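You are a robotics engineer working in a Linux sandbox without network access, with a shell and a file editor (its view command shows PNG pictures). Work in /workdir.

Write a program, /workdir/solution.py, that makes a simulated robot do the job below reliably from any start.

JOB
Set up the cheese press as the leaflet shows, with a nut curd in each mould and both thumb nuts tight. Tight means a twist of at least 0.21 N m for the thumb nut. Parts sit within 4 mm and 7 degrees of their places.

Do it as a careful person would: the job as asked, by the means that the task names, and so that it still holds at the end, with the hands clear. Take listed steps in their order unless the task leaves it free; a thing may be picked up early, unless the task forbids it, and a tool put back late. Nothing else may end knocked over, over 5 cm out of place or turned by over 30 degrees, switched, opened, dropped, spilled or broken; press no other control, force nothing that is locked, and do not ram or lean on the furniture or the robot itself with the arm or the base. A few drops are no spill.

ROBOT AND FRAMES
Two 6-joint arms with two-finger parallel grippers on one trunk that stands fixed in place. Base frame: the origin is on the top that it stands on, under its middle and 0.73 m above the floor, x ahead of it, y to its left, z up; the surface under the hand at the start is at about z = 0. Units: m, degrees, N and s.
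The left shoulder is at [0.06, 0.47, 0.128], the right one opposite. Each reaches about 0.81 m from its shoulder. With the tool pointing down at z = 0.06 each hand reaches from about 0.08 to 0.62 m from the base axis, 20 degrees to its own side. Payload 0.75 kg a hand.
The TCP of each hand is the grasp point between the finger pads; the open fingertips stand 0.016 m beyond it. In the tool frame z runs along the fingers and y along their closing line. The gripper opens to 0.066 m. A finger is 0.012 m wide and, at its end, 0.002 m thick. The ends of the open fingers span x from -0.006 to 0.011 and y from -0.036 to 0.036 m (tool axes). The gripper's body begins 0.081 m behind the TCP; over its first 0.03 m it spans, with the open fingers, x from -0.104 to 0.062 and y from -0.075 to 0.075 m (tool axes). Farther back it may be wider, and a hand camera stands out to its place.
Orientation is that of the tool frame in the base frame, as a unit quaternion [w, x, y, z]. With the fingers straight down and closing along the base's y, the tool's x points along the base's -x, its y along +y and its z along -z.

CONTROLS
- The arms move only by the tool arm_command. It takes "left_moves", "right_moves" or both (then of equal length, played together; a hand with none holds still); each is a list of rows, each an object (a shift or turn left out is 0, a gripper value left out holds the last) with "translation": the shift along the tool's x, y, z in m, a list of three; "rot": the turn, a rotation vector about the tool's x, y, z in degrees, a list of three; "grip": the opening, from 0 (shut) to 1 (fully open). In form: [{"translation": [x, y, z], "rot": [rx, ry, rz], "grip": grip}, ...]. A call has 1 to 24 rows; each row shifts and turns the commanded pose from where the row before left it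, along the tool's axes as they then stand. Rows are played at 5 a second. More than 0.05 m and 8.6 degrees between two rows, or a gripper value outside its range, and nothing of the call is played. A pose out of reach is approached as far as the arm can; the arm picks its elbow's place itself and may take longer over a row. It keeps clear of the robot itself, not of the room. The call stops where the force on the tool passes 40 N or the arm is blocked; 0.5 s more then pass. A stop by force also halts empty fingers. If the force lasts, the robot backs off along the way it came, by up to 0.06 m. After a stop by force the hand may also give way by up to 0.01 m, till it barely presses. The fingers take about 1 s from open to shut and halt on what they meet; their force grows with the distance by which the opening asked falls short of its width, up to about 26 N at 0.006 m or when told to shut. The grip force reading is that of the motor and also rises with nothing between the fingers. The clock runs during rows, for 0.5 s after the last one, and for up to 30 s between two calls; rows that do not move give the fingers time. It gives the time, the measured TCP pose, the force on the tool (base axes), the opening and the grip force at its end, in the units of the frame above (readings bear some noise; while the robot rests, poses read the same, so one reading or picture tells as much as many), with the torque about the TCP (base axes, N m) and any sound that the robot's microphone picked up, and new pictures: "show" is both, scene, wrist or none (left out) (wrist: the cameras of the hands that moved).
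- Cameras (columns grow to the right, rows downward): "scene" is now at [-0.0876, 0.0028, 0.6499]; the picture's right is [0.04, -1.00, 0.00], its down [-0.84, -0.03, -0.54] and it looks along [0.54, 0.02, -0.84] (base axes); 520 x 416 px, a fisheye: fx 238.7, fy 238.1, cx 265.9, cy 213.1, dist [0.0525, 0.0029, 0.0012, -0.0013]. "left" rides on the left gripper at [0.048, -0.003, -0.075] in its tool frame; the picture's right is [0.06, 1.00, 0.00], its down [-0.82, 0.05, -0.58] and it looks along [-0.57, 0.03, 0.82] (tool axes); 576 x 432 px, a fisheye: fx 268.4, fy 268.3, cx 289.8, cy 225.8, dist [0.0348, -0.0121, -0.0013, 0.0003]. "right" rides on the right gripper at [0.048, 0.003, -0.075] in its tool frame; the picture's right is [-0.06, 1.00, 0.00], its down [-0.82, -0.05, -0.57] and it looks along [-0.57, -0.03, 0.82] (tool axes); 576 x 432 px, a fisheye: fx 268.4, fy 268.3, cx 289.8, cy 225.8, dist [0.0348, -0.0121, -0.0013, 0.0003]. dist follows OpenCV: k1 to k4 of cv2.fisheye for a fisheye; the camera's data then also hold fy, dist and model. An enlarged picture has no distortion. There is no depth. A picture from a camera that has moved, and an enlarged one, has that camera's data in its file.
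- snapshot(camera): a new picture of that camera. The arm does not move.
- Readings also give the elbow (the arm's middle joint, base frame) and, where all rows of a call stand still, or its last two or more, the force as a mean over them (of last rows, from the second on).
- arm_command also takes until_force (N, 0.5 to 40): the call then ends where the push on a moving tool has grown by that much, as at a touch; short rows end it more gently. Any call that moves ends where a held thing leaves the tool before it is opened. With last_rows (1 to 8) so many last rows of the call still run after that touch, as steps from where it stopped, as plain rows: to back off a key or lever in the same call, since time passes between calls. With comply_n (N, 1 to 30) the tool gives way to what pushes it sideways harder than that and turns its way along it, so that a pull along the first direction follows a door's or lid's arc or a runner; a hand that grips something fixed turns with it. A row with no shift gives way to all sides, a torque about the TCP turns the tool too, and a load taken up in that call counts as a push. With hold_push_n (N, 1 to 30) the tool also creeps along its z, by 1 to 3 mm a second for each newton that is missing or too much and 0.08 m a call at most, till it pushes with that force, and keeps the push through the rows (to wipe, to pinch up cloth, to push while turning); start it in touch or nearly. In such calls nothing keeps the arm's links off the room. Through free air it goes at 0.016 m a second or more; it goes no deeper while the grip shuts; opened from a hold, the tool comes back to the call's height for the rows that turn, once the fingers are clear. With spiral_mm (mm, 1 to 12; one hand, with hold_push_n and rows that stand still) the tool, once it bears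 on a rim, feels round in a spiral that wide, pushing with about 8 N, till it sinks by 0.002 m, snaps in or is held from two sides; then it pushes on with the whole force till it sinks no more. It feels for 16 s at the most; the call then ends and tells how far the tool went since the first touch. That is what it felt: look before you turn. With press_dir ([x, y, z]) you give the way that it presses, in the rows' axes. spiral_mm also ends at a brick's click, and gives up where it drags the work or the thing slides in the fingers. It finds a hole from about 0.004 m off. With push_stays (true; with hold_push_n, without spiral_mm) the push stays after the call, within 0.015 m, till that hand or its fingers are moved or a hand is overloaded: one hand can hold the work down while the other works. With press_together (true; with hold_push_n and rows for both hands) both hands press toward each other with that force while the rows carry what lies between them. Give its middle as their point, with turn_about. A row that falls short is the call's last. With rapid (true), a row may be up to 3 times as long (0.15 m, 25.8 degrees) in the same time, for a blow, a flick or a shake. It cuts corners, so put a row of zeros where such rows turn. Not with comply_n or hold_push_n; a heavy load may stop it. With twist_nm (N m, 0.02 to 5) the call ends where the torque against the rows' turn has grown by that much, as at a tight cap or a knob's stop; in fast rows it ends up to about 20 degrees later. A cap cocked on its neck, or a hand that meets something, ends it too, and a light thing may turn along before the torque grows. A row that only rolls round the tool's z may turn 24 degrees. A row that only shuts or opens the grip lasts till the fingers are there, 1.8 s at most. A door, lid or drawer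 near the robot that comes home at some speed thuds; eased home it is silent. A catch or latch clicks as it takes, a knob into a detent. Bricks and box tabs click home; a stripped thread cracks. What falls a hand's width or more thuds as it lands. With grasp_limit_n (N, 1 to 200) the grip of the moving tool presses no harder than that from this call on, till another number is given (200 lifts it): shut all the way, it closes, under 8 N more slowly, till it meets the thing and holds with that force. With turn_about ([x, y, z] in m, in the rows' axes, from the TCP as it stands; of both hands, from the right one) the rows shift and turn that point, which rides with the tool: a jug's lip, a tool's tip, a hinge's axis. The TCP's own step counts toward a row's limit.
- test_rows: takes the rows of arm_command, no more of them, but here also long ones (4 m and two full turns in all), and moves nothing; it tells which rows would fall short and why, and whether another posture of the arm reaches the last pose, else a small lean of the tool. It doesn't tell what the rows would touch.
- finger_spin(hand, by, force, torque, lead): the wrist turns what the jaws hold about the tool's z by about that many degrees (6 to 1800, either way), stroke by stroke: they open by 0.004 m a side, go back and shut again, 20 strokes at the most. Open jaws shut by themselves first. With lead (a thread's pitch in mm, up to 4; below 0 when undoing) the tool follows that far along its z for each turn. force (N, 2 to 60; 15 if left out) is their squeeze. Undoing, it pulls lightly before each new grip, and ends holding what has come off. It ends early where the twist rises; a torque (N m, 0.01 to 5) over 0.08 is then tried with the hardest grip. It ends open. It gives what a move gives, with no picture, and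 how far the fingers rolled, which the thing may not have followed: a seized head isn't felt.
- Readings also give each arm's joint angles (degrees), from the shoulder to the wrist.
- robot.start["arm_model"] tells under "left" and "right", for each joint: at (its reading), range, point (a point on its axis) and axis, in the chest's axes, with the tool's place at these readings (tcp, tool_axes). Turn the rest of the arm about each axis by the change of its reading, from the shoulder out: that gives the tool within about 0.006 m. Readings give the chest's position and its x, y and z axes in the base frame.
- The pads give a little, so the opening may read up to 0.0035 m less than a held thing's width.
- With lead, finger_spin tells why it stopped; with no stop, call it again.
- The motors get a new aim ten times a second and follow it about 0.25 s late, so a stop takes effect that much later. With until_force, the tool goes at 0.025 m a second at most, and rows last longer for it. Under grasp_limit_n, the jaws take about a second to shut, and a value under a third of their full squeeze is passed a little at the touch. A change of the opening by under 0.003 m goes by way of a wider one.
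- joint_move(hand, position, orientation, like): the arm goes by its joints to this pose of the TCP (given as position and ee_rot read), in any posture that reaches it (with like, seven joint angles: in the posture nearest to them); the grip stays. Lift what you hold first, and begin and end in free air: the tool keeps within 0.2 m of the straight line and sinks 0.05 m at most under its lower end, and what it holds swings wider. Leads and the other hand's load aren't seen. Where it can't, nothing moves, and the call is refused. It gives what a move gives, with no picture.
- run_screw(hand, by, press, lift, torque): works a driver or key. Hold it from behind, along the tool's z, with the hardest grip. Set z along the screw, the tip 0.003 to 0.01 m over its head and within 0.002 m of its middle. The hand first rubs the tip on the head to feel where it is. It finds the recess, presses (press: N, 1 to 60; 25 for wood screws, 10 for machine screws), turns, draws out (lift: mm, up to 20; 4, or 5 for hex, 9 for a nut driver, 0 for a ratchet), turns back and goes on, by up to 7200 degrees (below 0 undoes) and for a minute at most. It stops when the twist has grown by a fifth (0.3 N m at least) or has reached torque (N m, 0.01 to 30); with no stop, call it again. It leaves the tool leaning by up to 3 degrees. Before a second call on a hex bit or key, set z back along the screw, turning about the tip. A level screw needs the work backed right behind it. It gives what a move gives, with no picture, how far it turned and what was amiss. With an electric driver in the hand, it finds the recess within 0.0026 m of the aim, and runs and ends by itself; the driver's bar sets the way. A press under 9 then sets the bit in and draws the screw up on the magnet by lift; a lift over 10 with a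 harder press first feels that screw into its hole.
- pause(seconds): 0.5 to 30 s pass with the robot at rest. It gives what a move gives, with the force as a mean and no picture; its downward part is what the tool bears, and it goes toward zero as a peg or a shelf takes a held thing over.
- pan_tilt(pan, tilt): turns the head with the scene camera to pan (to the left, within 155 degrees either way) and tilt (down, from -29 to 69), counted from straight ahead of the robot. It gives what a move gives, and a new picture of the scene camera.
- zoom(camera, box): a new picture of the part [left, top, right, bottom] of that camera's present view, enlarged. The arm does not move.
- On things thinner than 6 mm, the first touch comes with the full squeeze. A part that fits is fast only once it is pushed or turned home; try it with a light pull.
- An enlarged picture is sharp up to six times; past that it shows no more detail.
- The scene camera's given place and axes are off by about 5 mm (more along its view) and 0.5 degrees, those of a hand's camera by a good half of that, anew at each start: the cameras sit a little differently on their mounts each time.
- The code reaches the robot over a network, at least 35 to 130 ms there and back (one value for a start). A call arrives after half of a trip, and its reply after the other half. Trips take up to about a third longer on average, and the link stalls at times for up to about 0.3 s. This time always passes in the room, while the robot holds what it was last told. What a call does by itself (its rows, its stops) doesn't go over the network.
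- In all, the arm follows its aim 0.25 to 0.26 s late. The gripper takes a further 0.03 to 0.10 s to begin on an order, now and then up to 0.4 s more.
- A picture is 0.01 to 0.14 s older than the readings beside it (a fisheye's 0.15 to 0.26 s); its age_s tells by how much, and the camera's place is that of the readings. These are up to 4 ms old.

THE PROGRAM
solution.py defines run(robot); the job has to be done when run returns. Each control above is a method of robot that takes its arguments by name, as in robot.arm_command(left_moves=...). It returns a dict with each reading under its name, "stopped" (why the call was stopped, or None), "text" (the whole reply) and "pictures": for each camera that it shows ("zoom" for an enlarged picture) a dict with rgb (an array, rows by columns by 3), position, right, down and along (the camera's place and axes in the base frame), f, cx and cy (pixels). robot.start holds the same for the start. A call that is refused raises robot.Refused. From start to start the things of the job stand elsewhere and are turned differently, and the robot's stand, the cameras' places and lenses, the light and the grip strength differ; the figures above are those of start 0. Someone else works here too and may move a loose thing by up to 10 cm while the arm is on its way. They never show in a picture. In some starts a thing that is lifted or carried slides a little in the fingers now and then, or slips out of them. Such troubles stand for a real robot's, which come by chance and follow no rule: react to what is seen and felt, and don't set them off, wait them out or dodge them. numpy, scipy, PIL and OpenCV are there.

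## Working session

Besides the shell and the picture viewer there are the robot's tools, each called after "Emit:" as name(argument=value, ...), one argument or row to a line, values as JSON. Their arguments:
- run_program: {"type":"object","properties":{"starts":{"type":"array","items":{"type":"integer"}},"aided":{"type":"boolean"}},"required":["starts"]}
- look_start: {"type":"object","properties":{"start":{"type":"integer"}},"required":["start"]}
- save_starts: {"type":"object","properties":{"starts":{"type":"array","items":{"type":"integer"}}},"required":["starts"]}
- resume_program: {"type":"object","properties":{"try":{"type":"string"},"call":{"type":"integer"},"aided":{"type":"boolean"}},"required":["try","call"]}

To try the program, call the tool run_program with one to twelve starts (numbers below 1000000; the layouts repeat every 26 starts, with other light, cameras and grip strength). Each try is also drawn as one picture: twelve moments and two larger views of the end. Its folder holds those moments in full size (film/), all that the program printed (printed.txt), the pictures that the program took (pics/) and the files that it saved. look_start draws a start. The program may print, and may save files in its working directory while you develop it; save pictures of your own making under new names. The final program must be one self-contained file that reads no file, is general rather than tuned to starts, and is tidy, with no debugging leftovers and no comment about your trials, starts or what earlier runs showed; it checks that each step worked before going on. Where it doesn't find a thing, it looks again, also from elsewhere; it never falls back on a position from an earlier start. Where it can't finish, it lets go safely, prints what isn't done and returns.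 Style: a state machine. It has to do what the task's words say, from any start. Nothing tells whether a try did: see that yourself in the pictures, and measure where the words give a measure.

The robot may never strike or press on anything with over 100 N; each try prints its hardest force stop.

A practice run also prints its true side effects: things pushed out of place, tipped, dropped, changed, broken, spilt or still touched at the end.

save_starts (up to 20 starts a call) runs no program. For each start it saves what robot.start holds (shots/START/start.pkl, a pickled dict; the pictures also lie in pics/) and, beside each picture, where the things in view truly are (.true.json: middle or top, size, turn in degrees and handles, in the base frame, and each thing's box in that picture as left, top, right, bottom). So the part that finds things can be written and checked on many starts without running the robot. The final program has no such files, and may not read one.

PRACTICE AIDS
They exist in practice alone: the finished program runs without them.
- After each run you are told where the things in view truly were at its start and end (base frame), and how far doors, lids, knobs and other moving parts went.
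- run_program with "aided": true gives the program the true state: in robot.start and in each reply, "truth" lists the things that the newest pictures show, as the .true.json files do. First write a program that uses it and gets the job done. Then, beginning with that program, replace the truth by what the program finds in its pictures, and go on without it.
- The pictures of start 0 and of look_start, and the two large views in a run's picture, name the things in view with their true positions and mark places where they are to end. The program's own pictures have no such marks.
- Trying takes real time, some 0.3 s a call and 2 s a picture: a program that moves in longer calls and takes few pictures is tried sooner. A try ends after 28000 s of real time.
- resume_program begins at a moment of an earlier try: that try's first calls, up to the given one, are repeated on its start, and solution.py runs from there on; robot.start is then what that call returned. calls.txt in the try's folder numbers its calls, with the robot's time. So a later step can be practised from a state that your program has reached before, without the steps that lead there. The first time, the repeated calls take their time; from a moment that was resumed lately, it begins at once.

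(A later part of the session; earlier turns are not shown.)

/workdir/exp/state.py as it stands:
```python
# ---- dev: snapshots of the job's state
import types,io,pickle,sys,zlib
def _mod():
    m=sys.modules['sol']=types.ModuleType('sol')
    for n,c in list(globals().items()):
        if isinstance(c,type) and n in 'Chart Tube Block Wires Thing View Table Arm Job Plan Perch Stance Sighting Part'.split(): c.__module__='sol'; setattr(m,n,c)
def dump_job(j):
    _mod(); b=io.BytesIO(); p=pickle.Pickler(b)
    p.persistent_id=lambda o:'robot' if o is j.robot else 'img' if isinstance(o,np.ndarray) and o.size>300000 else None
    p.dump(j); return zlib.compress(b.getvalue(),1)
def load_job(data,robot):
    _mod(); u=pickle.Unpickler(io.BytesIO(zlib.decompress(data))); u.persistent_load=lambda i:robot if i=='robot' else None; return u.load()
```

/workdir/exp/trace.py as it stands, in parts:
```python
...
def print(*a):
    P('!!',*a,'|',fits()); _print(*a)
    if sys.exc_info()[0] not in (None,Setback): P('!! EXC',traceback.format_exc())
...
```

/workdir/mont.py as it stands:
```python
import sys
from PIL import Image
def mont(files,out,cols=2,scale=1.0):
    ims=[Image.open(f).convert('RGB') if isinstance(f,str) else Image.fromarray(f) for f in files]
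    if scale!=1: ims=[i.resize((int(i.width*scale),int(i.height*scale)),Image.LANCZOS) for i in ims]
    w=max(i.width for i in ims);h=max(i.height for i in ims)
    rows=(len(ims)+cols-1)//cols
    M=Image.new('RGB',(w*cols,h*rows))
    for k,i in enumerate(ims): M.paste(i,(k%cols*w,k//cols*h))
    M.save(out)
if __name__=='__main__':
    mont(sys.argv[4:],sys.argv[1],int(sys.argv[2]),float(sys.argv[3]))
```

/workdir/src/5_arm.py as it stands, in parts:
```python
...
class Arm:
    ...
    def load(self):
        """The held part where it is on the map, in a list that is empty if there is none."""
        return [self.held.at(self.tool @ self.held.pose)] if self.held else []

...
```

```bash
cd /workdir && cat dev.py build.py exp/trace.py exp/mock.py; ls exp; ls runs | tail -20
```

```text
import pickle,glob,time,sys,os
for _f in sorted(glob.glob('/workdir/src/[1-9]_*.py')): exec(compile(open(_f).read(),_f,'exec'))
View.green=None
from mont import mont
np.set_printoptions(precision=2,suppress=True,linewidth=200)
def rpose(r,h):
    q=r[h+'_ee_rot']; return frame(Rotation.from_quat(q[1:]+q[:1]).as_matrix(),r[h+'_position'])
def draw(view,things,scale=2,fit=None,others=(),gamma=.8):
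    im=cv2.resize(np.uint8(255*(np.clip(view.image,0,255)/255)**gamma),None,fx=scale,fy=scale,interpolation=cv2.INTER_CUBIC)
    if not things: return im
    p=Probes(view,things,others,np.zeros(3),leeway(.01,.001),4)
    if not len(p.pixels): return im
    f=(p.strengths*np.exp(-.5*p.offsets**2)).max(1)
    for u,g in zip(p.pixels,f):
        cv2.circle(im,tuple(np.int32(((u+.5)*scale-.5)*16)),16 if scale>1 else 10,(0,255,0) if g>.4 else (255,0,0),-1,cv2.LINE_AA,4)
    return im
def truth_things(T):
    out=[]
    bd=[t for t in T if 'board' in t['name']]
    for t in T:
        k=t['name'].split()[-1]
        if k not in SHAPES: continue
        R=turn(Z*t['yaw']); c=np.array(t['centre'])
        if t['tilt']>3 and bd:
            b=bd[0]; l=turn(Z*b['yaw']).T@(c-b['centre']); i=np.argmax(np.abs(l[:2])-[.36,.16]); o=turn(Z*b['yaw'])[:,i]*np.sign(l[i])
            R=turn(np.cross(Z,o)*t['tilt'])
        th=Thing(k,frame(R)); th.pose[:3,3]=c-R[:,2]*th.height/2; th.t=t; out.append(th)
    return out
def records(folder):
    f=open(folder+'/rec.pkl','rb')
    while True:
        try: n,k,r=pickle.load(f)
        except EOFError: return
        if isinstance(r,dict):
            for p in r['pictures'].values(): p['rgb']=cv2.imdecode(p['rgb'],1)
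        yield n,k,r
exec(open('/workdir/exp/state.py').read())
class Replay:
    class Refused(Exception): pass
    def __init__(s,folder,n=0,stop=10**9):
        s.it=records(folder); s.start=next(s.it)[2]; s.n=0; s.stop=stop
        for _ in range(n): next(s.it); s.n+=1
    def __getattr__(s,name):
        def call(**k):
            if s.n>=s.stop: raise KeyboardInterrupt
            n,kk,r=next(s.it); s.n+=1
            if n!=name: print('DIVERGED',s.n,n,name); raise KeyboardInterrupt
            return r
        return call
def job_at(folder,n,name=None,n0=0):
    F=open(folder+'/states.pkl','rb')
    while True:
        a,b,data=pickle.load(F)
        if a==n and name in(None,b): return load_job(data,Replay(folder,n-n0))
import sys,glob,pickle
src=''.join(open(f).read() for f in sorted(glob.glob('/workdir/src/[1-9]_*.py')))
src=src.rstrip('\n')+'\n'
for f in sys.argv[1:]:
    if ':' in f:
        d,n,name=f.split(':'); F=open(d+'/states.pkl','rb')
        while True:
            a,b,data=pickle.load(F)
            if a==int(n) and b==name: break
        src+='\nSTATE=%r\nSTATE_NAME=%r\nN0=%s\n'%(data,name,n); continue
    if f=='exp/trace.py': src+='\n\n'+open('exp/state.py').read()
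    src+='\n\n'+open(f).read()
open('/workdir/solution.py','w').write(src)
compile(src,'solution.py','exec')
print(len(src.splitlines()),'lines')
# ---- dev tracing
import pickle,time,sys,traceback,os
np.set_printoptions(precision=1,suppress=True,linewidth=200)
_F=None
def P(*a):
    global _F
    if _F is None: _F=open(globals().get('LOGNAME','log.txt'),'w')
    __builtins__['print'](*a,file=_F,flush=True) if isinstance(__builtins__,dict) else __builtins__.print(*a,file=_F,flush=True)
_print=print
def print(*a):
    P('!!',*a,'|',fits()); _print(*a)
    if sys.exc_info()[0] not in (None,Setback): P('!! EXC',traceback.format_exc())
class Rec:
    def __init__(s,robot):
        s.r=robot; s.Refused=robot.Refused; s.start=robot.start; s.n=globals().get('N0',0); s.clock=0; s.f=open('rec.pkl','wb'); s.put('start',{},robot.start); Rec.me=s
    def put(s,name,k,r):
        if isinstance(r,dict):
            s.clock=r.get('clock',s.clock)
            r=dict(r); r['pictures']={c:{**p,'rgb':cv2.imencode('.png',p['rgb'],[cv2.IMWRITE_PNG_COMPRESSION,1])[1]} for c,p in (r.get('pictures') or {}).items()}
        pickle.dump((name,k,r),s.f); s.f.flush()
    def __getattr__(s,name):
        def call(**k):
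            s.n+=1
            try: r=getattr(s.r,name)(**k)
            except s.Refused as e: s.put(name,k,str(e)); raise
            s.put(name,k,r)
            extra=[l for l in r['text'].split('\n') if not l.startswith(('left_','right_','chest','head','clock','stops so','left joints','right joints'))]
            if name not in('snapshot','zoom','pan_tilt') and extra: P('      TEXT',s.n,name,extra)
            return r
        return call
def _wrap(cls,name,after=None,before=None):
    if not hasattr(cls,name): return
    f=getattr(cls,name)
    def g(s,*a,**k):
        if before: before(s,*a,**k)
        r=f(s,*a,**k)
        if after: after(s,r,*a,**k)
        return r
    g.__name__=name; setattr(cls,name,g)
FITS=[]
def _fit(s,r,views,things,spread,pivot,others=(),*a,**k):
    s.tag='%s:%.2f/%d%s'%(things[0].kind if len(things)==1 else 'all' if things[0].kind=='board' else 'press',s.support,s.count,str((moved(s.motion,pivot)-pivot)*1000).replace(' ',',').replace(',,',',').replace('[,','['))
    FITS.append(s.tag)
    if 'ONFIT' in globals(): ONFIT(s,views,things,others)
_wrap(Fit,'__init__',_fit)
def fits():
    t=' '.join(FITS[-7:]); FITS.clear(); return t
_S=open('states.pkl','wb')
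def _enter(j,name):
    FITS.clear(); P('[%d %.0fs] %s'%(Rec.me.n,Rec.me.clock,name)); pickle.dump((Rec.me.n,name,dump_job(j)),_S); _S.flush()
def rel(j):
    r=inverse(j.seat)@j.arm.load[0].pose
    return 'rel %s tilt %s%s'%(r[:3,3]*1000,np.degrees(r[:2,2]),' yaw %.2f'%(wrap(2*heading(r[:3,0]))/2) if j.kind=='bar' else '')
for _n in 'begin survey search reach grasp carry align lower perch run_down tighten leave release recover put_aside finish'.split():
    _wrap(Job,_n,before=lambda s,_n=_n:_enter(s,_n))
_wrap(Job,'prepare',lambda s,r:r==s.reach and P('== %s %s %s cost %.1f at %s tilt %.0f pitch %.0f x %.0f spot %s'%(s.kind,s.plan.step,s.arm.side,s.plan.cost,s.plan.part.foot*1000,angle_between(Z,s.plan.part.axis),angle_between(-Z,s.plan.hold[:3,2]),s.plan.hold[0,3]*1000,s.plan.spot and s.plan.spot.foot*1000)))
_wrap(Job,'find_part',lambda s,r,p:P('   part',Rec.me.n,'off',(inverse(s.goal)@s.arm.tool)[:3,3]*1000,fits()))
_wrap(Job,'grasp',lambda s,r:P('   held',Rec.me.n,'w %.1f'%(s.arm.opening*1000),s.arm.held.foot*1000,np.degrees(s.arm.held.axis[:2]),fits()))
_wrap(Job,'measure',lambda s,r:P('   meas',Rec.me.n,rel(s),'miss %.1f'%(s.miss*1000),'held',s.arm.held.foot*1000,fits()))
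def _cg(s,r):
    c=sys._getframe(2).f_code.co_name
    if c in('lower','align'): P('     ',c,rel(s),'F',s.arm.reply[s.arm.side+'_wrist_force'])
_wrap(Job,'check_grip',_cg)
_wrap(Arm,'stir',before=lambda s,r:P('      lower STIR rel [%.1f] tilt'%(r*1000)))
_wrap(Job,'lower',lambda s,r:P('   end',Rec.me.n,rel(s),'held',s.arm.held.foot*1000,fits()))
_cm=colour_match
def colour_match(*a):
    r=_cm(*a); FITS.append('col%.2f'%r); return r
_wrap(Table,'check_seats',before=lambda s,c:(setattr(s,'_b',''.join(FITS[-1:])),FITS.clear(),setattr(s,'_d',set(s.doubtful))),after=lambda s,r,c:P('   seat',s._d,'OK' if not s.doubtful else 'NOT SEEN %s'%s.doubtful,s._b,' '.join(f.split('[')[0].replace(':0.',':').replace('col0.','c') for f in FITS),[(k[0][0]+str(k[1]),*np.round(moved(inverse(s.base.pose),p.foot)*1000,1).tolist()) for k,p in s.seated.items()][-3:]))
def _sv(s,r):
    now={}
    for p in [s.base]+s.loose: now[(p.kind,*np.round(p.middle*1000).astype(int).tolist(),int(angle_between(Z,p.axis)))]=p
    old=getattr(s,'_old',{}); s._old=now
    P('   map',len(s.loose),'of',len(s.open_steps),[k for k in now if not any(k[0]==o[0] and np.abs(np.subtract(k[1:],o[1:])).max()<4 for o in old)])
_wrap(Table,'survey',_sv); _wrap(Table,'look_for',lambda s,r,*a:_sv(s,r))
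TW=[]
_wrap(Arm,'roll',lambda s,r,a,**k:TW.append('%.0f:%.2f/%.0f'%(a,r,s.opening*1000)))
def _es(s,r,*a):
    P('   stroke',Rec.me.n,' '.join(TW),'tool',moved(inverse(s.table.seated[s.plan.step].pose),s.arm.tool[:3,3])*1000); TW.clear()
_wrap(Job,'end_stroke',_es)
_wrap(Job,'perch',lambda s,r:P('== perch',s.plan.step,s.arm.side,'stroke %.0f'%s.plan.stroke,'lean %.0f'%angle_between(-Z,s.plan.tool[:3,2]),s.arm.joints))
def _resume(robot):
    j=load_job(STATE,robot); j.begin=getattr(j,STATE_NAME)
    for k,v in vars(Job(robot)).items(): vars(j).setdefault(k,v)
    j0=Job(robot)
    for o,n in zip([j.table,*j.arms],[j0.table,*j0.arms]):
        for k,v in vars(n).items(): vars(o).setdefault(k,v)
    for t in [*j.table.things,j.table.leaflet,*[a.held for a in j.arms if a.held]]: t.shapes=SHAPES[t.kind]
    if 'PATCH' in globals(): PATCH(j)
    j.run()
_run=run
def run(robot):
    try: _resume(Rec(robot)) if 'STATE' in globals() else _run(Rec(robot))
    except Exception as e: P(traceback.format_exc()); _print('CRASH',repr(e)); raise SystemExit(1)
# smoke test of the state machine: ideal arm, no vision
exec(open('dev.py').read())
D=pickle.load(open('exp/sur.pkl','rb')); S=globals().get('S',26)
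R0=list(records('runs/021_start%d'%S)); W,V0,wide0=D[S]
def _init(s,views,things,spread,pivot,others=(),starts=0,spacing=0): s.motion=np.eye(4); s.support=.7; s.count=99; s.variance=spread@spread.T/50; s.strain=0
Fit.__init__=_init
colour_match=lambda *a:.9
def _survey(T):
    if not T.board:
        T.board=[w for w in W if w.kind=='board'][0]; T.base=[w for w in W if w.kind=='base'][0]; T.overview=wide0; T.chart=Chart(wide0,V0); T.find_leaflet(T.chart); T.loose=[w for w in W if w.kind in PARTS]
    if 'ONSURVEY' in globals(): ONSURVEY(T)
Table.survey=_survey
class Mock:
    class Refused(Exception): pass
    def __init__(s):
        s.start=R0[0][2]; s.p={h:rpose(s.start,h) for h in('left','right')}; s.w={'left':.066,'right':.066}; s.t=0; s.turned=Counter()
    def reply(s,tq=0):
        r=dict(s.start,text='',stopped=None,clock=s.t,pictures={})
        for h,p in s.p.items():
            q=Rotation.from_matrix(p[:3,:3]).as_quat(); r.update({h+'_position':p[:3,3].tolist(),h+'_ee_rot':[q[3],*q[:3]],h+'_width':s.w[h],h+'_torque':[0,0,tq]})
        return r
    def arm_command(s,**k):
        import json; json.dumps(k); tq=.03
        for h in s.p:
            rows=k.get(h+'_moves',[]); assert len(rows)<=24
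            for row in rows:
                rot=np.array(row.get('rot',[0,0,0.])); tr=np.array(row.get('translation',[0,0,0.])); assert norm(tr)<=.05 and (norm(rot)<=8.6 or norm(rot)<=24 and not rot[:2].any())
                s.p[h]=s.p[h]@frame(turn(rot),tr); s.t+=.2
                if 'grip' in row:
                    assert 0<=row['grip']<=1
                    s.w[h]=row['grip']*.066 or PARTS[J.plan.step[0] if J.plan.step else J.kind].width*MM-.001
                if isinstance(J.plan,Perch) and s.w[h]<.032: s.turned[J.plan.step]+=rot[2]; tq=.03+max(0,s.turned[J.plan.step]-2060)*.004
        s.t+=.6; r=s.reply(tq)
        if 'ONCMD' in globals(): ONCMD(s,r,k)
        return r
    def snapshot(s,camera): return dict(s.reply(),pictures={camera:[r for n,k,r in R0 if n=='snapshot' and k['camera']==camera][0]['pictures'][camera]})
    def zoom(s,camera,box): return dict(s.reply(),pictures=[r for n,k,r in R0 if n=='zoom'][0]['pictures'])
_ji=Job.__init__
def ji(s,r):
    global J; J=s; _ji(s,r)
Job.__init__=ji
LOGNAME='/tmp/mock.txt'; os.chdir('/tmp')
exec(open('/workdir/exp/trace.py').read())
dump_job=lambda j:b''; Rec.put=lambda s,n,k,r:setattr(s,'clock',r['clock'])
run(Mock())
a.py
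aid.py
cmd.py
collect.py
defl.py
det.py
det2.py
drop.py
drop2.py
drop3.py
e1.py
e2.py
e3.py
fing.py
g.py
head.py
mk.py
mock.py
noperch.py
nut.py
nut2.py
nuts.pkl
ov.py
pic.py
reach.py
refchart.py
reg.pkl
sc.py
seg.py
shift.py
side.py
st.py
state.py
stop.py
sum.py
sur.pkl
t1.py
t10.py
t11.py
t12.py
t2.py
t3.py
t4.py
t5.py
t6.py
t7.py
t8.py
t9.py
trace.py
tw.sh
x.py
035_start139
035_start141
035_start142
036_start13
036_start14
036_start15
036_start16
036_start17
036_start18
036_start19
036_start20
036_start21
036_start22
036_start23
036_start24
037_start14
038_start14
038_start20
038_start23
038_start24
```

```bash
cd /workdir && ls runs/038_start14 runs/038_start14/film runs/038_start24; cat exp/pic.py exp/sc.py exp/seg.py exp/state.py; ls shots; grep -n '!!\|^==\|map' runs/038_start14/log.txt | cut -c1-260 | head -80
```

```text
runs/038_start14:
calls.txt
film
film.png
log.txt
pics
printed.txt
rec.pkl
solution.py
states.pkl

runs/038_start14/film:
00_0s.png
01_60s.png
02_149s.png
03_240s.png
04_375s.png
05_512s.png
06_783s.png
07_945s.png
08_1134s.png
09_1318s.png
10_1515s.png
11_1683s.png

runs/038_start24:
calls.txt
film
film.png
log.txt
pics
printed.txt
rec.pkl
solution.py
states.pkl
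import sys
exec(open('dev.py').read())
d=sys.argv[1]; N=[int(x) for x in sys.argv[4:]]; ims={}
for i,(n,k,r) in enumerate(records(d)):
    if i in N and r['pictures']:
        im=np.ascontiguousarray(list(r['pictures'].values())[0]['rgb']); cv2.putText(im,'%d %s'%(i,k.get('camera','')),(4,16),0,.55,(255,255,0),1); ims[i]=im
    if i>max(N): break
mont([ims[i] for i in N if i in ims],'v/a.png',int(sys.argv[2]),float(sys.argv[3]))
# replay a survey: python3 exp/sc.py RUN CALL [kind]
exec(open('dev.py').read())
j=job_at(sys.argv[1],int(sys.argv[2]),'survey'); K=sys.argv[3:]
_r=Table.rated
def rated(s,chart,guess,doubt):
    r=_r(s,chart,guess,doubt); p=r.thing
    if not K or p.kind in K: print(p.kind,doubt,'%.2f'%r.score,p.middle*1000,p.axis,'edge %.2f'%s.refined(chart,p,sliding(.1,.1)).score,'col %.2f'%chart.matches(p,0)[0][0],'coil %.2f'%coil_match(chart.views,p,s.things))
    global C; C=chart
    return r
Table.rated=rated
j.survey()
# compact view of an insertion: python3 exp/seg.py RUN CALL  (the plan that contains CALL)
import sys,re
L=open('runs/%s/log.txt'%sys.argv[1]).read().split('\n'); N=int(sys.argv[2]); s=0
for i,l in enumerate(L):
    if l.startswith('=='): s=i
    if l.startswith('[') and int(l.split()[0][1:])>=N: break
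out=[L[s]]; low=[]
q=lambda t:re.sub(r'\[ +','[',re.sub(' +',' ',t))
for k,l in enumerate(L[s+1:],s+1):
    if l.startswith('      lower'): low.append(l); continue
    if low:
        out.append('   low '+' '.join(q(re.search(r'rel (\[.*?\])',x)[1]) for x in (low if len(low)<4 else low[:1]+low[-2:]))+q(low[-1][low[-1].index(' tilt'):])); low=[]
    if l.startswith('   meas') and L[k+1].endswith('lower'): out.append(re.sub(r'(\w\w)\w*:0\.(\d+)/(\d+)\[.*?\]',r'\1\2/\3',q(l)))
    if l.startswith('   held'): out.append(q(l)[:60])
    if l.endswith(('release','recover')): break
print('\n'.join(out[:int((sys.argv+[99])[3])]))
# ---- dev: snapshots of the job's state
import types,io,pickle,sys,zlib
def _mod():
    m=sys.modules['sol']=types.ModuleType('sol')
    for n,c in list(globals().items()):
        if isinstance(c,type) and n in 'Chart Tube Block Wires Thing View Table Arm Job Plan Perch Stance Sighting Part'.split(): c.__module__='sol'; setattr(m,n,c)
def dump_job(j):
    _mod(); b=io.BytesIO(); p=pickle.Pickler(b)
    p.persistent_id=lambda o:'robot' if o is j.robot else 'img' if isinstance(o,np.ndarray) and o.size>300000 else None
    p.dump(j); return zlib.compress(b.getvalue(),1)
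def load_job(data,robot):
    _mod(); u=pickle.Unpickler(io.BytesIO(zlib.decompress(data))); u.persistent_load=lambda i:robot if i=='robot' else None; return u.load()
0
1
10
11
12
2
3
4
5
6
7
8
9
3:   map 13 of 13 [('base', 171, 153, 80, 4), ('bar', 408, 15, 16, 0), ('disc', 209, -116, 15, 0), ('disc', 304, -317, 15, 0), ('curd', 399, 279, 24, 0), ('curd', 180, -342, 19, 18), ('follower', 325, 262, 28, 0), ('follower', 270, -207, 28, 0), ('mould', 510,
4:== disc ('disc', 1) left cost 4.8 at [ 209.2 -115.9   10. ] tilt 0 pitch 15 x 1 spot None
33:   map 12 of 12 []
34:== disc None right cost 13.8 at [ 304.4 -317.1   10. ] tilt 0 pitch 0 x 3 spot [135.  -69.8   0. ]
58:   map 12 of 12 [('disc', 134, -70, 5, 0)]
59:== disc ('disc', -1) left cost 9.7 at [134.1 -70.4  -0. ] tilt 0 pitch 15 x 1 spot None
90:   map 11 of 11 []
91:== mould ('mould', -1) left cost -0.5 at [510.6 312.7   9.8] tilt 0 pitch 0 x 3 spot None
122:   map 10 of 10 []
123:== mould None right cost 4.6 at [ 487.8 -238.3    9.6] tilt 0 pitch 0 x 3 spot [135.  -54.8   0. ]
125:!! Setback in reach: the mould is no longer where it was | all:0.53/352[-0.5,-1.2,0.5] mould:0.13/153[-0.3,0.1,-0.,] col0.07
129:   map 10 of 10 [('mould', 467, -144, 35, 0)]
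130:== mould None right cost 4.7 at [ 466.7 -144.    10. ] tilt 0 pitch 0 x 3 spot [135.  -54.7   0. ]
157:   map 10 of 10 [('mould', 136, -56, 25, 0)]
158:== mould ('mould', 1) left cost 0.2 at [136.  -55.7  -0.1] tilt 0 pitch 0 x 3 spot None
189:   map 9 of 9 []
190:== curd ('curd', 1) left cost -0.7 at [399.2 278.8  10.3] tilt 0 pitch 0 x 3 spot None
220:   map 8 of 9 []
223:   map 8 of 9 []
225:   map 8 of 9 []
227:   map 8 of 9 []
229:   map 8 of 8 []
230:== curd ('curd', -1) right cost 4.6 at [ 184.9 -343.2    4.2] tilt 19 pitch 15 x -2 spot None
265:   map 7 of 8 []
268:   map 7 of 8 []
270:   map 7 of 8 []
272:   map 7 of 8 []
274:   map 7 of 7 []
275:== follower ('follower', 1) left cost -0.7 at [324.6 262.   10.4] tilt 0 pitch 0 x 3 spot None
309:   map 6 of 6 []
310:== follower ('follower', -1) right cost 4.3 at [ 269.9 -207.    10.1] tilt 1 pitch 15 x -3 spot None
347:   map 5 of 5 []
348:== bar ('bar', 0) left cost 1.0 at [408.1  15.1  10.1] tilt 0 pitch 0 x -22 spot None
433:!! Setback in lower: the bar does not go down into its place | all:0.79/64[-0.4,0.5,-0.5] bar:0.96/120[0.,-0.,,0.3]
437:   map 4 of 5 []
461:   map 5 of 5 [('bar', 408, 201, 16, 0)]
462:== bar ('bar', 0) left cost 1.0 at [407.5 200.6  10.2] tilt 0 pitch 0 x 28 spot None
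548:!! Setback in lower: the bar does not go down into its place | all:0.75/90[0.2,-1.1,-0.4] bar:0.94/111[-0.,-0.,,0.3]
552:   map 4 of 5 []
573:   map 5 of 5 [('bar', 406, 200, 16, 0)]
574:== bar ('bar', 0) left cost 3.4 at [406.1 200.3  10.1] tilt 0 pitch 0 x 3 spot None
661:!! Setback in lower: the bar does not go down into its place | all:0.93/39[-0.1,0.,,0.1] bar:0.97/126[-0.,,0.1,0.3]
665:   map 4 of 5 []
684:   map 5 of 5 [('bar', 405, 199, 16, 0)]
685:== bar ('bar', 0) left cost 3.8 at [404.7 199.2  10. ] tilt 0 pitch 0 x -47 spot None
769:!! Setback in lower: the bar does not go down into its place | all:0.79/71[-0.1,-0.5,-0.9] bar:0.90/143[0.,-0.4,0.3]
773:   map 5 of 5 [('bar', 584, 500, 6, 0)]
791:   map 5 of 5 [('bar', 405, 201, 16, 0)]
792:== bar ('bar', 0) left cost 3.9 at [405.1 200.8  10. ] tilt 0 pitch 0 x 28 spot None
877:!! Setback in lower: the bar does not go down into its place | all:0.97/36[0.1,-0.1,-0.2] bar:0.95/120[-0.,,0.1,0.2]
881:   map 4 of 5 []
899:   map 5 of 5 [('bar', 405, 200, 16, 0)]
901:!! Not done: 1 x bar to be put on the press; 2 x spring to be put on the press; 2 x nut to be put on the press; 2 x nut to be tightened | 
```

Emit:
look_start(
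  start=14,
)

```text
clock: 0.0
left_position: [0.2644, 0.3963, 0.3083]
left_ee_rot: [-0.003, 0.0, 1.0, 0.002]
left_wrist_force: [-0.2, 0.5, 0.0]
left_torque: [0.02, 0.0, -0.01]
left_width: 0.066
left_finger_force: 0.1
left_joint angles: [19.9, -24.4, 0.0, 98.5, 0.0, 106.3, 19.8]
left_elbow: [-0.0062, 0.4941, 0.4259]
right_position: [0.3959, -0.4703, 0.2048]
right_ee_rot: [-0.004, -0.002, 1.0, -0.001]
right_wrist_force: [-0.2, 0.4, 1.2]
right_torque: [0.0, 0.01, 0.03]
right_width: 0.066
right_finger_force: 0.0
right_joint angles: [0.0, -3.9, 0.0, 99.0, -0.1, 85.5, -0.2]
right_elbow: [0.099, -0.4698, 0.431]
chest position: [-0.0001, 0.0, 0.1282]
chest axes: [[1.0, 0.0, 0.0], [0.0, 1.0, 0.0], [0.0, 0.0, 1.0]]
head pan, tilt: [-5.5, 39.4]
pictures: runs/039_start14/pics/000_scene.png, runs/039_start14/pics/000_right.png, runs/039_start14/pics/000_left.png
```

View /workdir/runs/038_start14/film.png

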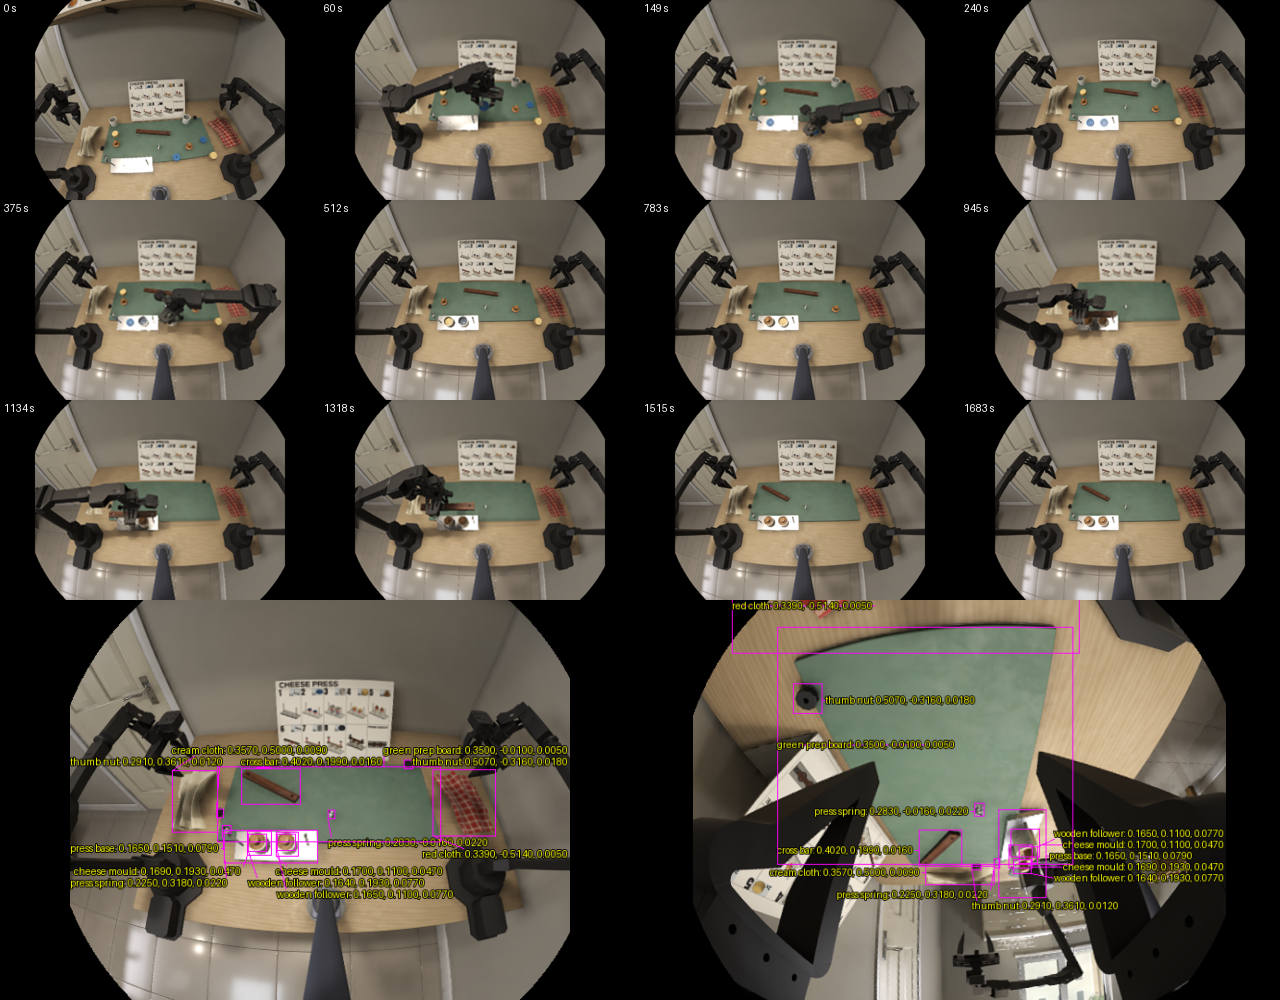

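Emit:
save_starts(
  starts=[13,14,15,16,17,18,19,20,21,22,23,24,40,66,92],
)

```text
shots/13: start.pkl, pics/000_scene.true.json, pics/000_right.true.json, pics/000_left.true.json
shots/14: start.pkl, pics/000_scene.true.json, pics/000_right.true.json, pics/000_left.true.json
shots/15: start.pkl, pics/000_scene.true.json, pics/000_right.true.json, pics/000_left.true.json
shots/16: start.pkl, pics/000_scene.true.json, pics/000_right.true.json, pics/000_left.true.json
shots/17: start.pkl, pics/000_scene.true.json, pics/000_right.true.json, pics/000_left.true.json
shots/18: start.pkl, pics/000_scene.true.json, pics/000_right.true.json, pics/000_left.true.json
shots/19: start.pkl, pics/000_scene.true.json, pics/000_right.true.json, pics/000_left.true.json
shots/20: start.pkl, pics/000_scene.true.json, pics/000_right.true.json, pics/000_left.true.json
shots/21: start.pkl, pics/000_scene.true.json, pics/000_right.true.json, pics/000_left.true.json
shots/22: start.pkl, pics/000_scene.true.json, pics/000_right.true.json, pics/000_left.true.json
shots/23: start.pkl, pics/000_scene.true.json, pics/000_right.true.json, pics/000_left.true.json
shots/24: start.pkl, pics/000_scene.true.json, pics/000_right.true.json, pics/000_left.true.json
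shots/40: start.pkl, pics/000_scene.true.json, pics/000_right.true.json, pics/000_left.true.json
shots/66: start.pkl, pics/000_scene.true.json, pics/000_right.true.json, pics/000_left.true.json
shots/92: start.pkl, pics/000_scene.true.json, pics/000_right.true.json, pics/000_left.true.json
```

```bash
cd /workdir && python3 - <<'E'
import json,glob,os
for s in sorted(map(int,os.listdir('shots'))):
    T={}
    for f in glob.glob(f'shots/{s}/pics/*.true.json'):
        d=json.load(open(f)); d=d if isinstance(d,list) else d.get('things',d)
        for t in d: T[(t['name'],tuple(t['centre']))]=t
    b=[t for t in T.values() if 'base' in t['name']]; bd=[t for t in T.values() if 'board' in t['name']]
    print(s,[(t['centre'],t['yaw'],t['tilt']) for t in b+bd])
E
```

```text
0 [([0.244, -0.188, 0.083], -100.0, 0), ([0.342, -0.102, 0.005], -91.0, 0)]
1 [([0.347, -0.128, 0.083], 90.0, 0), ([0.35, -0.11, 0.005], -90.0, 0)]
2 [([0.298, -0.059, 0.083], -91.0, 0), ([0.343, -0.06, 0.005], -91.0, 0)]
3 [([0.238, -0.126, 0.082], -170.0, 1), ([0.35, -0.01, 0.005], -90.0, 0)]
4 [([0.305, -0.06, 0.083], -90.0, 0), ([0.35, -0.06, 0.005], -90.0, 0)]
5 [([0.305, -0.01, 0.083], -90.0, 0), ([0.35, -0.01, 0.005], -90.0, 0)]
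6 [([0.283, 0.055, 0.083], -80.0, 0)]
7 [([0.293, -0.146, 0.083], 41.0, 0), ([0.35, -0.11, 0.005], -90.0, 0)]
8 [([0.303, 0.033, 0.083], -90.0, 0), ([0.348, 0.032, 0.005], -90.0, 0)]
9 [([0.252, 0.073, 0.082], 173.0, 1), ([0.35, -0.01, 0.005], -90.0, 0)]
10 [([0.305, -0.01, 0.083], -90.0, 0), ([0.35, -0.01, 0.005], -90.0, 0)]
11 [([0.305, 0.04, 0.083], -90.0, 0), ([0.35, 0.04, 0.005], -90.0, 0)]
12 [([0.305, -0.11, 0.083], -90.0, 0), ([0.35, -0.11, 0.005], -90.0, 0)]
13 [([0.242, -0.104, 0.083], -96.0, 0), ([0.342, -0.1, 0.005], -91.0, 0)]
14 [([0.164, 0.152, 0.079], -89.0, 9)]
15 [([0.305, -0.11, 0.083], -90.0, 0), ([0.35, -0.11, 0.005], -90.0, 0)]
16 [([0.299, -0.111, 0.083], -90.0, 0), ([0.344, -0.111, 0.005], -90.0, 0)]
17 [([0.305, -0.11, 0.083], -90.0, 0), ([0.35, -0.11, 0.005], -90.0, 0)]
18 [([0.296, -0.056, 0.083], -90.0, 0), ([0.341, -0.056, 0.005], -90.0, 0)]
19 [([0.248, -0.112, 0.083], 92.0, 0), ([0.35, -0.11, 0.005], -90.0, 0)]
20 [([0.263, -0.069, 0.082], 24.0, 1), ([0.35, 0.04, 0.005], -90.0, 0)]
21 [([0.305, -0.11, 0.083], -90.0, 0), ([0.35, -0.11, 0.005], -90.0, 0)]
22 [([0.305, 0.04, 0.083], -90.0, 0), ([0.35, 0.04, 0.005], -90.0, 0)]
23 [([0.305, -0.11, 0.083], -90.0, 0), ([0.35, -0.11, 0.005], -90.0, 0)]
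24 [([0.305, 0.04, 0.083], -90.0, 0)]
40 [([0.164, 0.152, 0.079], -89.0, 9)]
66 [([0.164, 0.152, 0.079], -89.0, 9)]
92 [([0.164, 0.152, 0.079], -89.0, 9)]
```

```bash
cd /workdir && grep -n '!!\|^==\|TEXT' runs/038_start24/log.txt | cut -c1-330 | head -40; sed -n 3p runs/038_start24/log.txt
```

```text
4:== disc ('disc', -1) right cost 0.2 at [ 334.3 -266.2   10. ] tilt 0 pitch 0 x 3 spot None
34:== disc ('disc', 1) left cost 3.6 at [487.3  63.3  10. ] tilt 0 pitch 15 x 1 spot None
65:== mould ('mould', -1) left cost -0.3 at [484.6 300.6   9.8] tilt 0 pitch 0 x 3 spot None
95:== mould ('mould', 1) right cost 3.0 at [ 232.7 -202.5    9.1] tilt 0 pitch 15 x 12 spot None
120:== curd ('curd', 1) left cost -0.2 at [223.6  49.3  10. ] tilt 0 pitch 0 x 3 spot None
152:== curd ('curd', -1) right cost 0.1 at [ 181.2 -305.8    4.3] tilt 17 pitch 0 x 3 spot None
154:      TEXT 219 arm_command ['the right upper arm leant on something, up to 42 N', 'hardest press of base, trunk or arm so far: 42 N', 'stopped in row 18 (right hand): the arm was blocked (upper arm on something outside); the commanded pose is now the measured one']
155:!! Setback in reach: the right arm stopped in row 18 (right hand): the arm was blocked (upper arm on something outside); the commanded pose is now the measured one | 
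157:      TEXT 220 arm_command ['the right upper arm leant on something, up to 18 N', 'hardest press of base, trunk or arm so far: 42 N']
158:      TEXT 221 arm_command ['hardest press of base, trunk or arm so far: 42 N']
159:      TEXT 222 arm_command ['the right upper arm leant on something, up to 44 N', 'hardest press of base, trunk or arm so far: 44 N', 'stopped in row 7 (right hand): the arm was blocked (upper arm on something outside); the commanded pose is now the measured one']
160:!! Setback in recover: the right arm stopped in row 7 (right hand): the arm was blocked (upper arm on something outside); the commanded pose is now the measured one | 
162:      TEXT 223 arm_command ['the right upper arm leant on something, up to 5 N', 'hardest press of base, trunk or arm so far: 44 N']
163:      TEXT 224 arm_command ['hardest press of base, trunk or arm so far: 44 N']
164:      TEXT 225 arm_command ['the right upper arm leant on something, up to 39 N', 'hardest press of base, trunk or arm so far: 44 N']
165:      TEXT 226 arm_command ['the right upper arm leant on something, up to 41 N', 'hardest press of base, trunk or arm so far: 44 N']
167:      TEXT 227 arm_command ['hardest press of base, trunk or arm so far: 44 N']
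170:== curd ('curd', -1) right cost 0.2 at [ 181.3 -305.9    4.1] tilt 17 pitch 0 x 3 spot None
172:      TEXT 237 arm_command ['hardest press of base, trunk or arm so far: 44 N']
173:      TEXT 238 arm_command ['the right upper arm leant on something, up to 37 N', 'hardest press of base, trunk or arm so far: 44 N', 'stopped in row 19 (right hand): the arm was blocked (upper arm on something outside); the commanded pose is now the measured one']
174:!! Setback in reach: the right arm stopped in row 19 (right hand): the arm was blocked (upper arm on something outside); the commanded pose is now the measured one | 
176:      TEXT 239 arm_command ['the right upper arm leant on something, up to 6 N', 'hardest press of base, trunk or arm so far: 44 N']
177:      TEXT 240 arm_command ['hardest press of base, trunk or arm so far: 44 N']
178:      TEXT 241 arm_command ['the right upper arm leant on something, up to 47 N', 'hardest press of base, trunk or arm so far: 47 N', 'stopped in row 6 (right hand): the arm was blocked (upper arm on something outside); the commanded pose is now the measured one']
179:!! Setback in recover: the right arm stopped in row 6 (right hand): the arm was blocked (upper arm on something outside); the commanded pose is now the measured one | 
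181:      TEXT 242 arm_command ['the right upper arm leant on something, up to 29 N', 'hardest press of base, trunk or arm so far: 47 N']
182:      TEXT 243 arm_command ['hardest press of base, trunk or arm so far: 47 N']
183:      TEXT 244 arm_command ['the right upper arm leant on something, up to 47 N', 'hardest press of base, trunk or arm so far: 47 N', 'stopped in row 5 (right hand): the arm was blocked (upper arm on something outside); the commanded pose is now the measured one']
184:!! Setback in recover: the right arm stopped in row 5 (right hand): the arm was blocked (upper arm on something outside); the commanded pose is now the measured one | 
186:      TEXT 245 arm_command ['the right upper arm leant on something, up to 42 N', 'hardest press of base, trunk or arm so far: 47 N']
187:      TEXT 246 arm_command ['hardest press of base, trunk or arm so far: 47 N']
188:      TEXT 247 arm_command ['the right upper arm leant on something, up to 45 N', 'hardest press of base, trunk or arm so far: 47 N', 'stopped in row 6 (right hand): the arm was blocked (upper arm on something outside); the commanded pose is now the measured one']
189:!! Setback in recover: the right arm stopped in row 6 (right hand): the arm was blocked (upper arm on something outside); the commanded pose is now the measured one | 
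191:      TEXT 248 arm_command ['the right upper arm leant on something, up to 7 N', 'hardest press of base, trunk or arm so far: 47 N']
192:      TEXT 249 arm_command ['hardest press of base, trunk or arm so far: 47 N']
193:      TEXT 250 arm_command ['the right upper arm leant on something, up to 34 N', 'hardest press of base, trunk or arm so far: 47 N']
194:      TEXT 251 arm_command ['the right upper arm leant on something, up to 30 N', 'hardest press of base, trunk or arm so far: 47 N']
196:      TEXT 252 arm_command ['the right upper arm leant on something, up to 7 N', 'hardest press of base, trunk or arm so far: 47 N']
200:!! Not done: 1 x curd to be put on the press; 2 x follower to be put on the press; 1 x bar to be put on the press; 2 x spring to be put on the press; 2 x nut to be put on the press; 2 x nut to be tightened | 
   map 13 of 13 [('base', 308, 32, 83, 0), ('bar', 428, 32, 16, 0), ('disc', 487, 63, 15, 0), ('disc', 334, -266, 15, 0), ('curd', 224, 49, 24, 0), ('curd', 177, -305, 19, 16), ('follower', 550, -264, 18, 0), ('follower', 217, 403, 24, 24), ('mould', 485, 301, 35, 0), ('mould', 232, -202, 35, 0), ('spring', 473, 373, 22, 0), ('spring', 378, 73, 22, 0), ('nut', 202, -123, 18, 0), ('nut', 186, 264, 13, 46)]
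```

View /workdir/runs/038_start24/film.png

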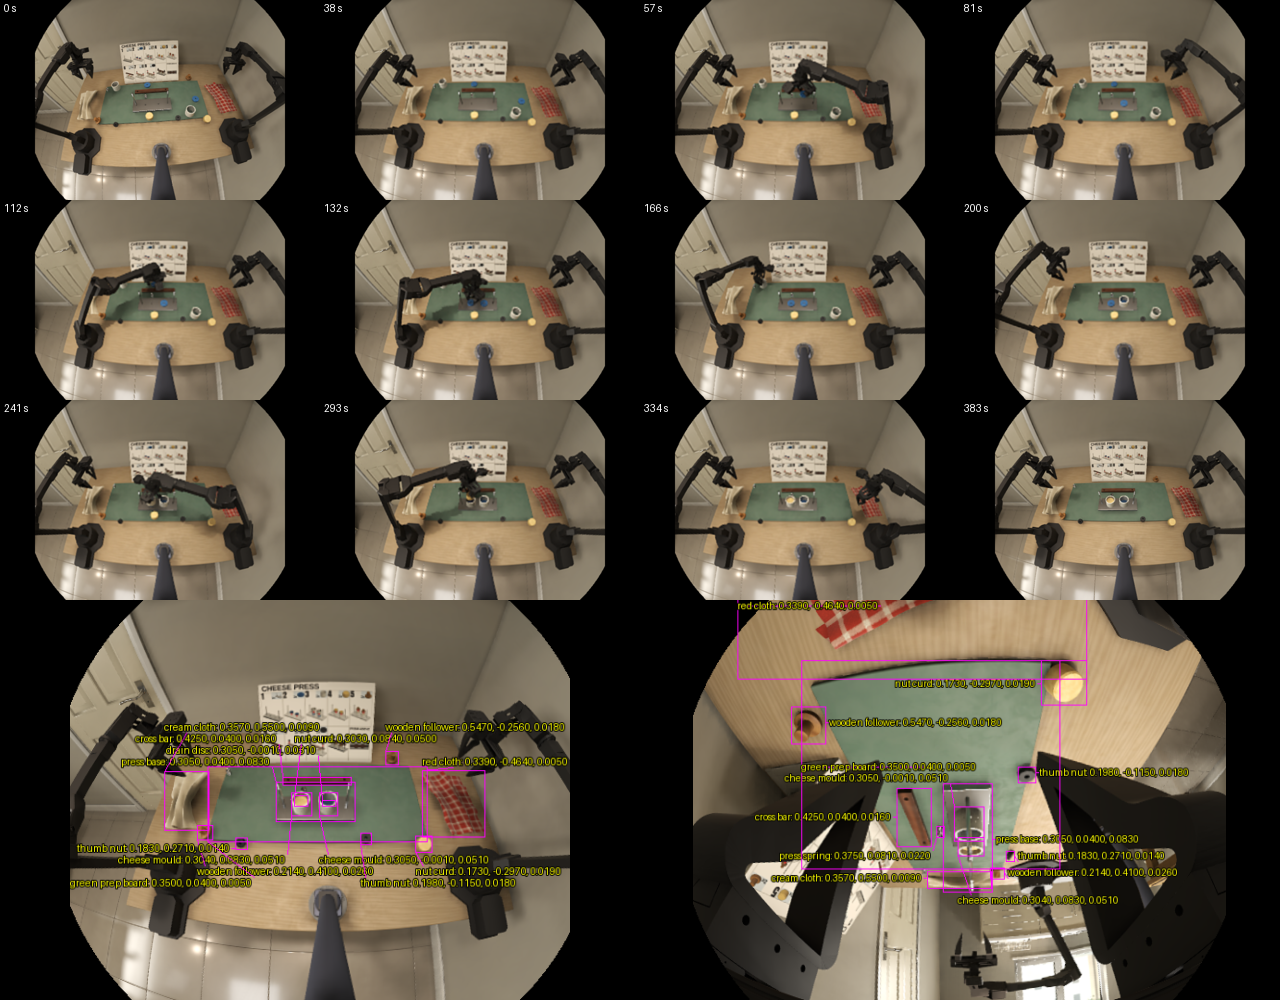

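```bash
cd /workdir && grep -n -B7 -A3 'robot.s body' runs/038_start23/log.txt | cut -c1-420 | head -70; cat runs/036_start19/printed.txt runs/036_start21/printed.txt runs/036_start23/printed.txt
```

```text
38-[66 104s] leave
39-[67 106s] survey
40-   seat {('disc', -1)} OK base:0.81/612[-0.,0.,0.] disc:93/139 c99 [('d-1', -41.4, -0.4, 16.0)]
41-   map 12 of 12 []
42-== disc ('disc', 1) right cost 1.6 at [ 224.6 -468.9   10. ] tilt 0 pitch 0 x 3 spot None
43-[79 113s] reach
44-   part 82 off [ -2.8   1.1 -44.2] all:0.81/283[-0.1,-0.4,0.5] disc:0.81/96[-0.,,0.1,0.1] disc:0.91/66[-0.2,0.,-0.,] col0.98
45:      TEXT 83 arm_command ["right hand out of reach, approached as far as the arm can: row 7 (row 7: the arm would meet the robot's body; short by 0.003 m and 0.0 degrees)"]
46-!! Setback in reach: the right arm falls short of its aim | 
47-[83 128s] recover
48-[87 133s] survey
49-   seat set() OK base:0.81/611[-0.,0.,0.] disc:93/139 c99 [('d-1', -41.4, -0.4, 16.0)]
50-   map 12 of 12 []
51-== disc ('disc', 1) right cost 2.0 at [ 224.8 -468.9    9.9] tilt 1 pitch 0 x 3 spot None
52-[99 139s] reach
53-   part 102 off [ -0.9   0.2 -45.4] all:0.79/336[0.,-0.3,-0.5] disc:0.80/92[-0.2,0.1,0.1] disc:0.83/72[-0.1,0.2,-0.7] col0.98
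54:      TEXT 103 arm_command ["right hand out of reach, approached as far as the arm can: row 7 (row 7: the arm would meet the robot's body; short by 0.004 m and 0.0 degrees)"]
55-!! Setback in reach: the right arm falls short of its aim | 
56-[103 153s] recover
57-[107 158s] survey
Setback in reach: the right arm falls short of its aim
The press is set up and both thumb nuts are tight.
Setback in reach: the right arm falls short of its aim
Setback in reach: the follower is no longer where it was
The press is set up and both thumb nuts are tight.
Setback in reach: the right arm falls short of its aim
Setback in reach: the right arm falls short of its aim
Setback in reach: the nut is no longer where it was
The press is set up and both thumb nuts are tight.
```

```bash
cd /workdir && grep -n -B14 -A12 'no longer where' runs/038_start20/log.txt | cut -c1-300 | tail -32; grep -l "robot.s body" runs/*/log.txt
```

```text
458-[632 844s] survey
459-   seat {('nut', -1)} OK base:0.82/266[-0.1,0.1,-0.,] nut:72/148 nut:76/148 nut:74/148 nut:61/151 nut:58/141 nut:61/139 c99 spring:66/48 c86 spring:59/17 c85 bar:92/358 c92 follower:66/32 c64 follower:70/63 c67 curd:00/0 c50 curd:00/0 c50 mould:77/106 c99 mould:81/144 c99 disc:00/0 c50 disc:00/0
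460-   map 1 of 1 []
461-== nut ('nut', 1) left cost 4.3 at [310.6 411.3   0.2] tilt 0 pitch 15 x 5 spot None
462-[643 852s] reach
463-   part 646 off [-13.1  -2.2 -46.2] all:0.68/201[0.3,-0.6,-0.3] nut:0.67/62[-0.1,-0.5,0.1] col0.98
464-   part 648 off [ -5.8  -2.4 -18.2] all:0.65/194[0.4,-0.1,0.3] nut:0.71/81[0.1,-0.,,0.2] col0.98
465-   part 650 off [ -5.7  -2.  -17.1] all:0.65/194[0.,,0.1,-0.2] nut:0.71/81[-0.1,0.,,0.2] col0.98
466-   part 652 off [-2.6  1.2 -4.2] all:0.62/182[-0.1,0.7,1.4] nut:0.73/84[0.1,0.1,0.2] col0.97
467-   part 654 off [-0.9  1.2 -0.1] all:0.65/181[-0.2,0.6,0.5] nut:0.74/85[-0.,,0.1,0.1] col0.98
468-[654 870s] grasp
469-   held 657 w 30.2 [ 5.5 -0.  19.4] [-14.7   0.3] all:0.79/95[0.1,0.,-0.7] nut:0.85/60[-0.,,0.,,0.1] nut:0.79/60[0.1,-0.,-0.,] nut:0.67/59[0.1,-0.1,-0.,] nut:0.61/60[-0.2,0.3,0.4] nut:0.66/60[0.,0.2,0.2] nut:0.81/60[0.,0.,0.1]
470-[657 873s] carry
471-[659 880s] align
472:!! Setback in align: the press is no longer where it was | nut:0.77/60[-0.1,0.2,-0.,] nut:0.71/60[0.1,0.2,-0.1] nut:0.63/60[-0.,,0.1,-0.1] nut:0.59/60[-0.1,-0.,-0.1] nut:0.66/59[-0.2,0.1,0.,] nut:0.72/60[-0.2,0.1,-0.,] press:0.15/436[-0.6,0.7,-0.4]
473-[660 880s] recover
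474-[663 886s] survey
475-   seat {('nut', 1)} NOT SEEN {('nut', 1)} base:0.82/266[0.,0.,-0.] nut:17/69 nut:21/68 nut:20/65 nut:16/69 nut:17/69 nut:18/69 c23 nut:77/149 nut:76/150 nut:59/149 nut:59/142 nut:61/139 nut:71/148 c97 spring:59/19 c85 follower:69/59 c71 curd:00/0 c50 mould:79/144 c99 disc:00/0 c50 [('c-1', -46.
476-   map 0 of 1 []
477-[674 895s] put_aside
478-[674 895s] carry
479-[676 912s] align
480-   meas 677 rel [ 2.9 -2.1 28.7] tilt [-0.3  0.5] miss 3.7 held [ 5.9 -0.  19.4] all:0.67/234[-1.2,1.9,-0.8] nut:0.84/61[-0.1,0.1,-0.,] nut:0.77/59[-0.1,0.,-0.1] nut:0.65/60[-0.1,-0.,-0.1] nut:0.62/59[-0.3,0.,-0.,] nut:0.67/59[-0.2,0.,,0.,] nut:0.78/61[-0.2,-0.,-0.,]
481-      align rel [ 1.3 -0.  23.9] tilt [-0.3  0.4] F [1.3, -0.3, 2.0]
482-      align rel [-0.9  0.2 18.9] tilt [-0.1 -0.1] F [0.2, 0.1, 2.2]
483-      align rel [-0.8 -1.2 15.8] tilt [ 0.  -0.1] F [-0.2, -0.3, 2.4]
484-      align rel [-1.2 -0.9 12.9] tilt [ 0.  -0.1] F [0.1, -0.7, 1.8]
runs/025_start52/log.txt
runs/030_start78/log.txt
runs/035_start138/log.txt
runs/038_start23/log.txt
```

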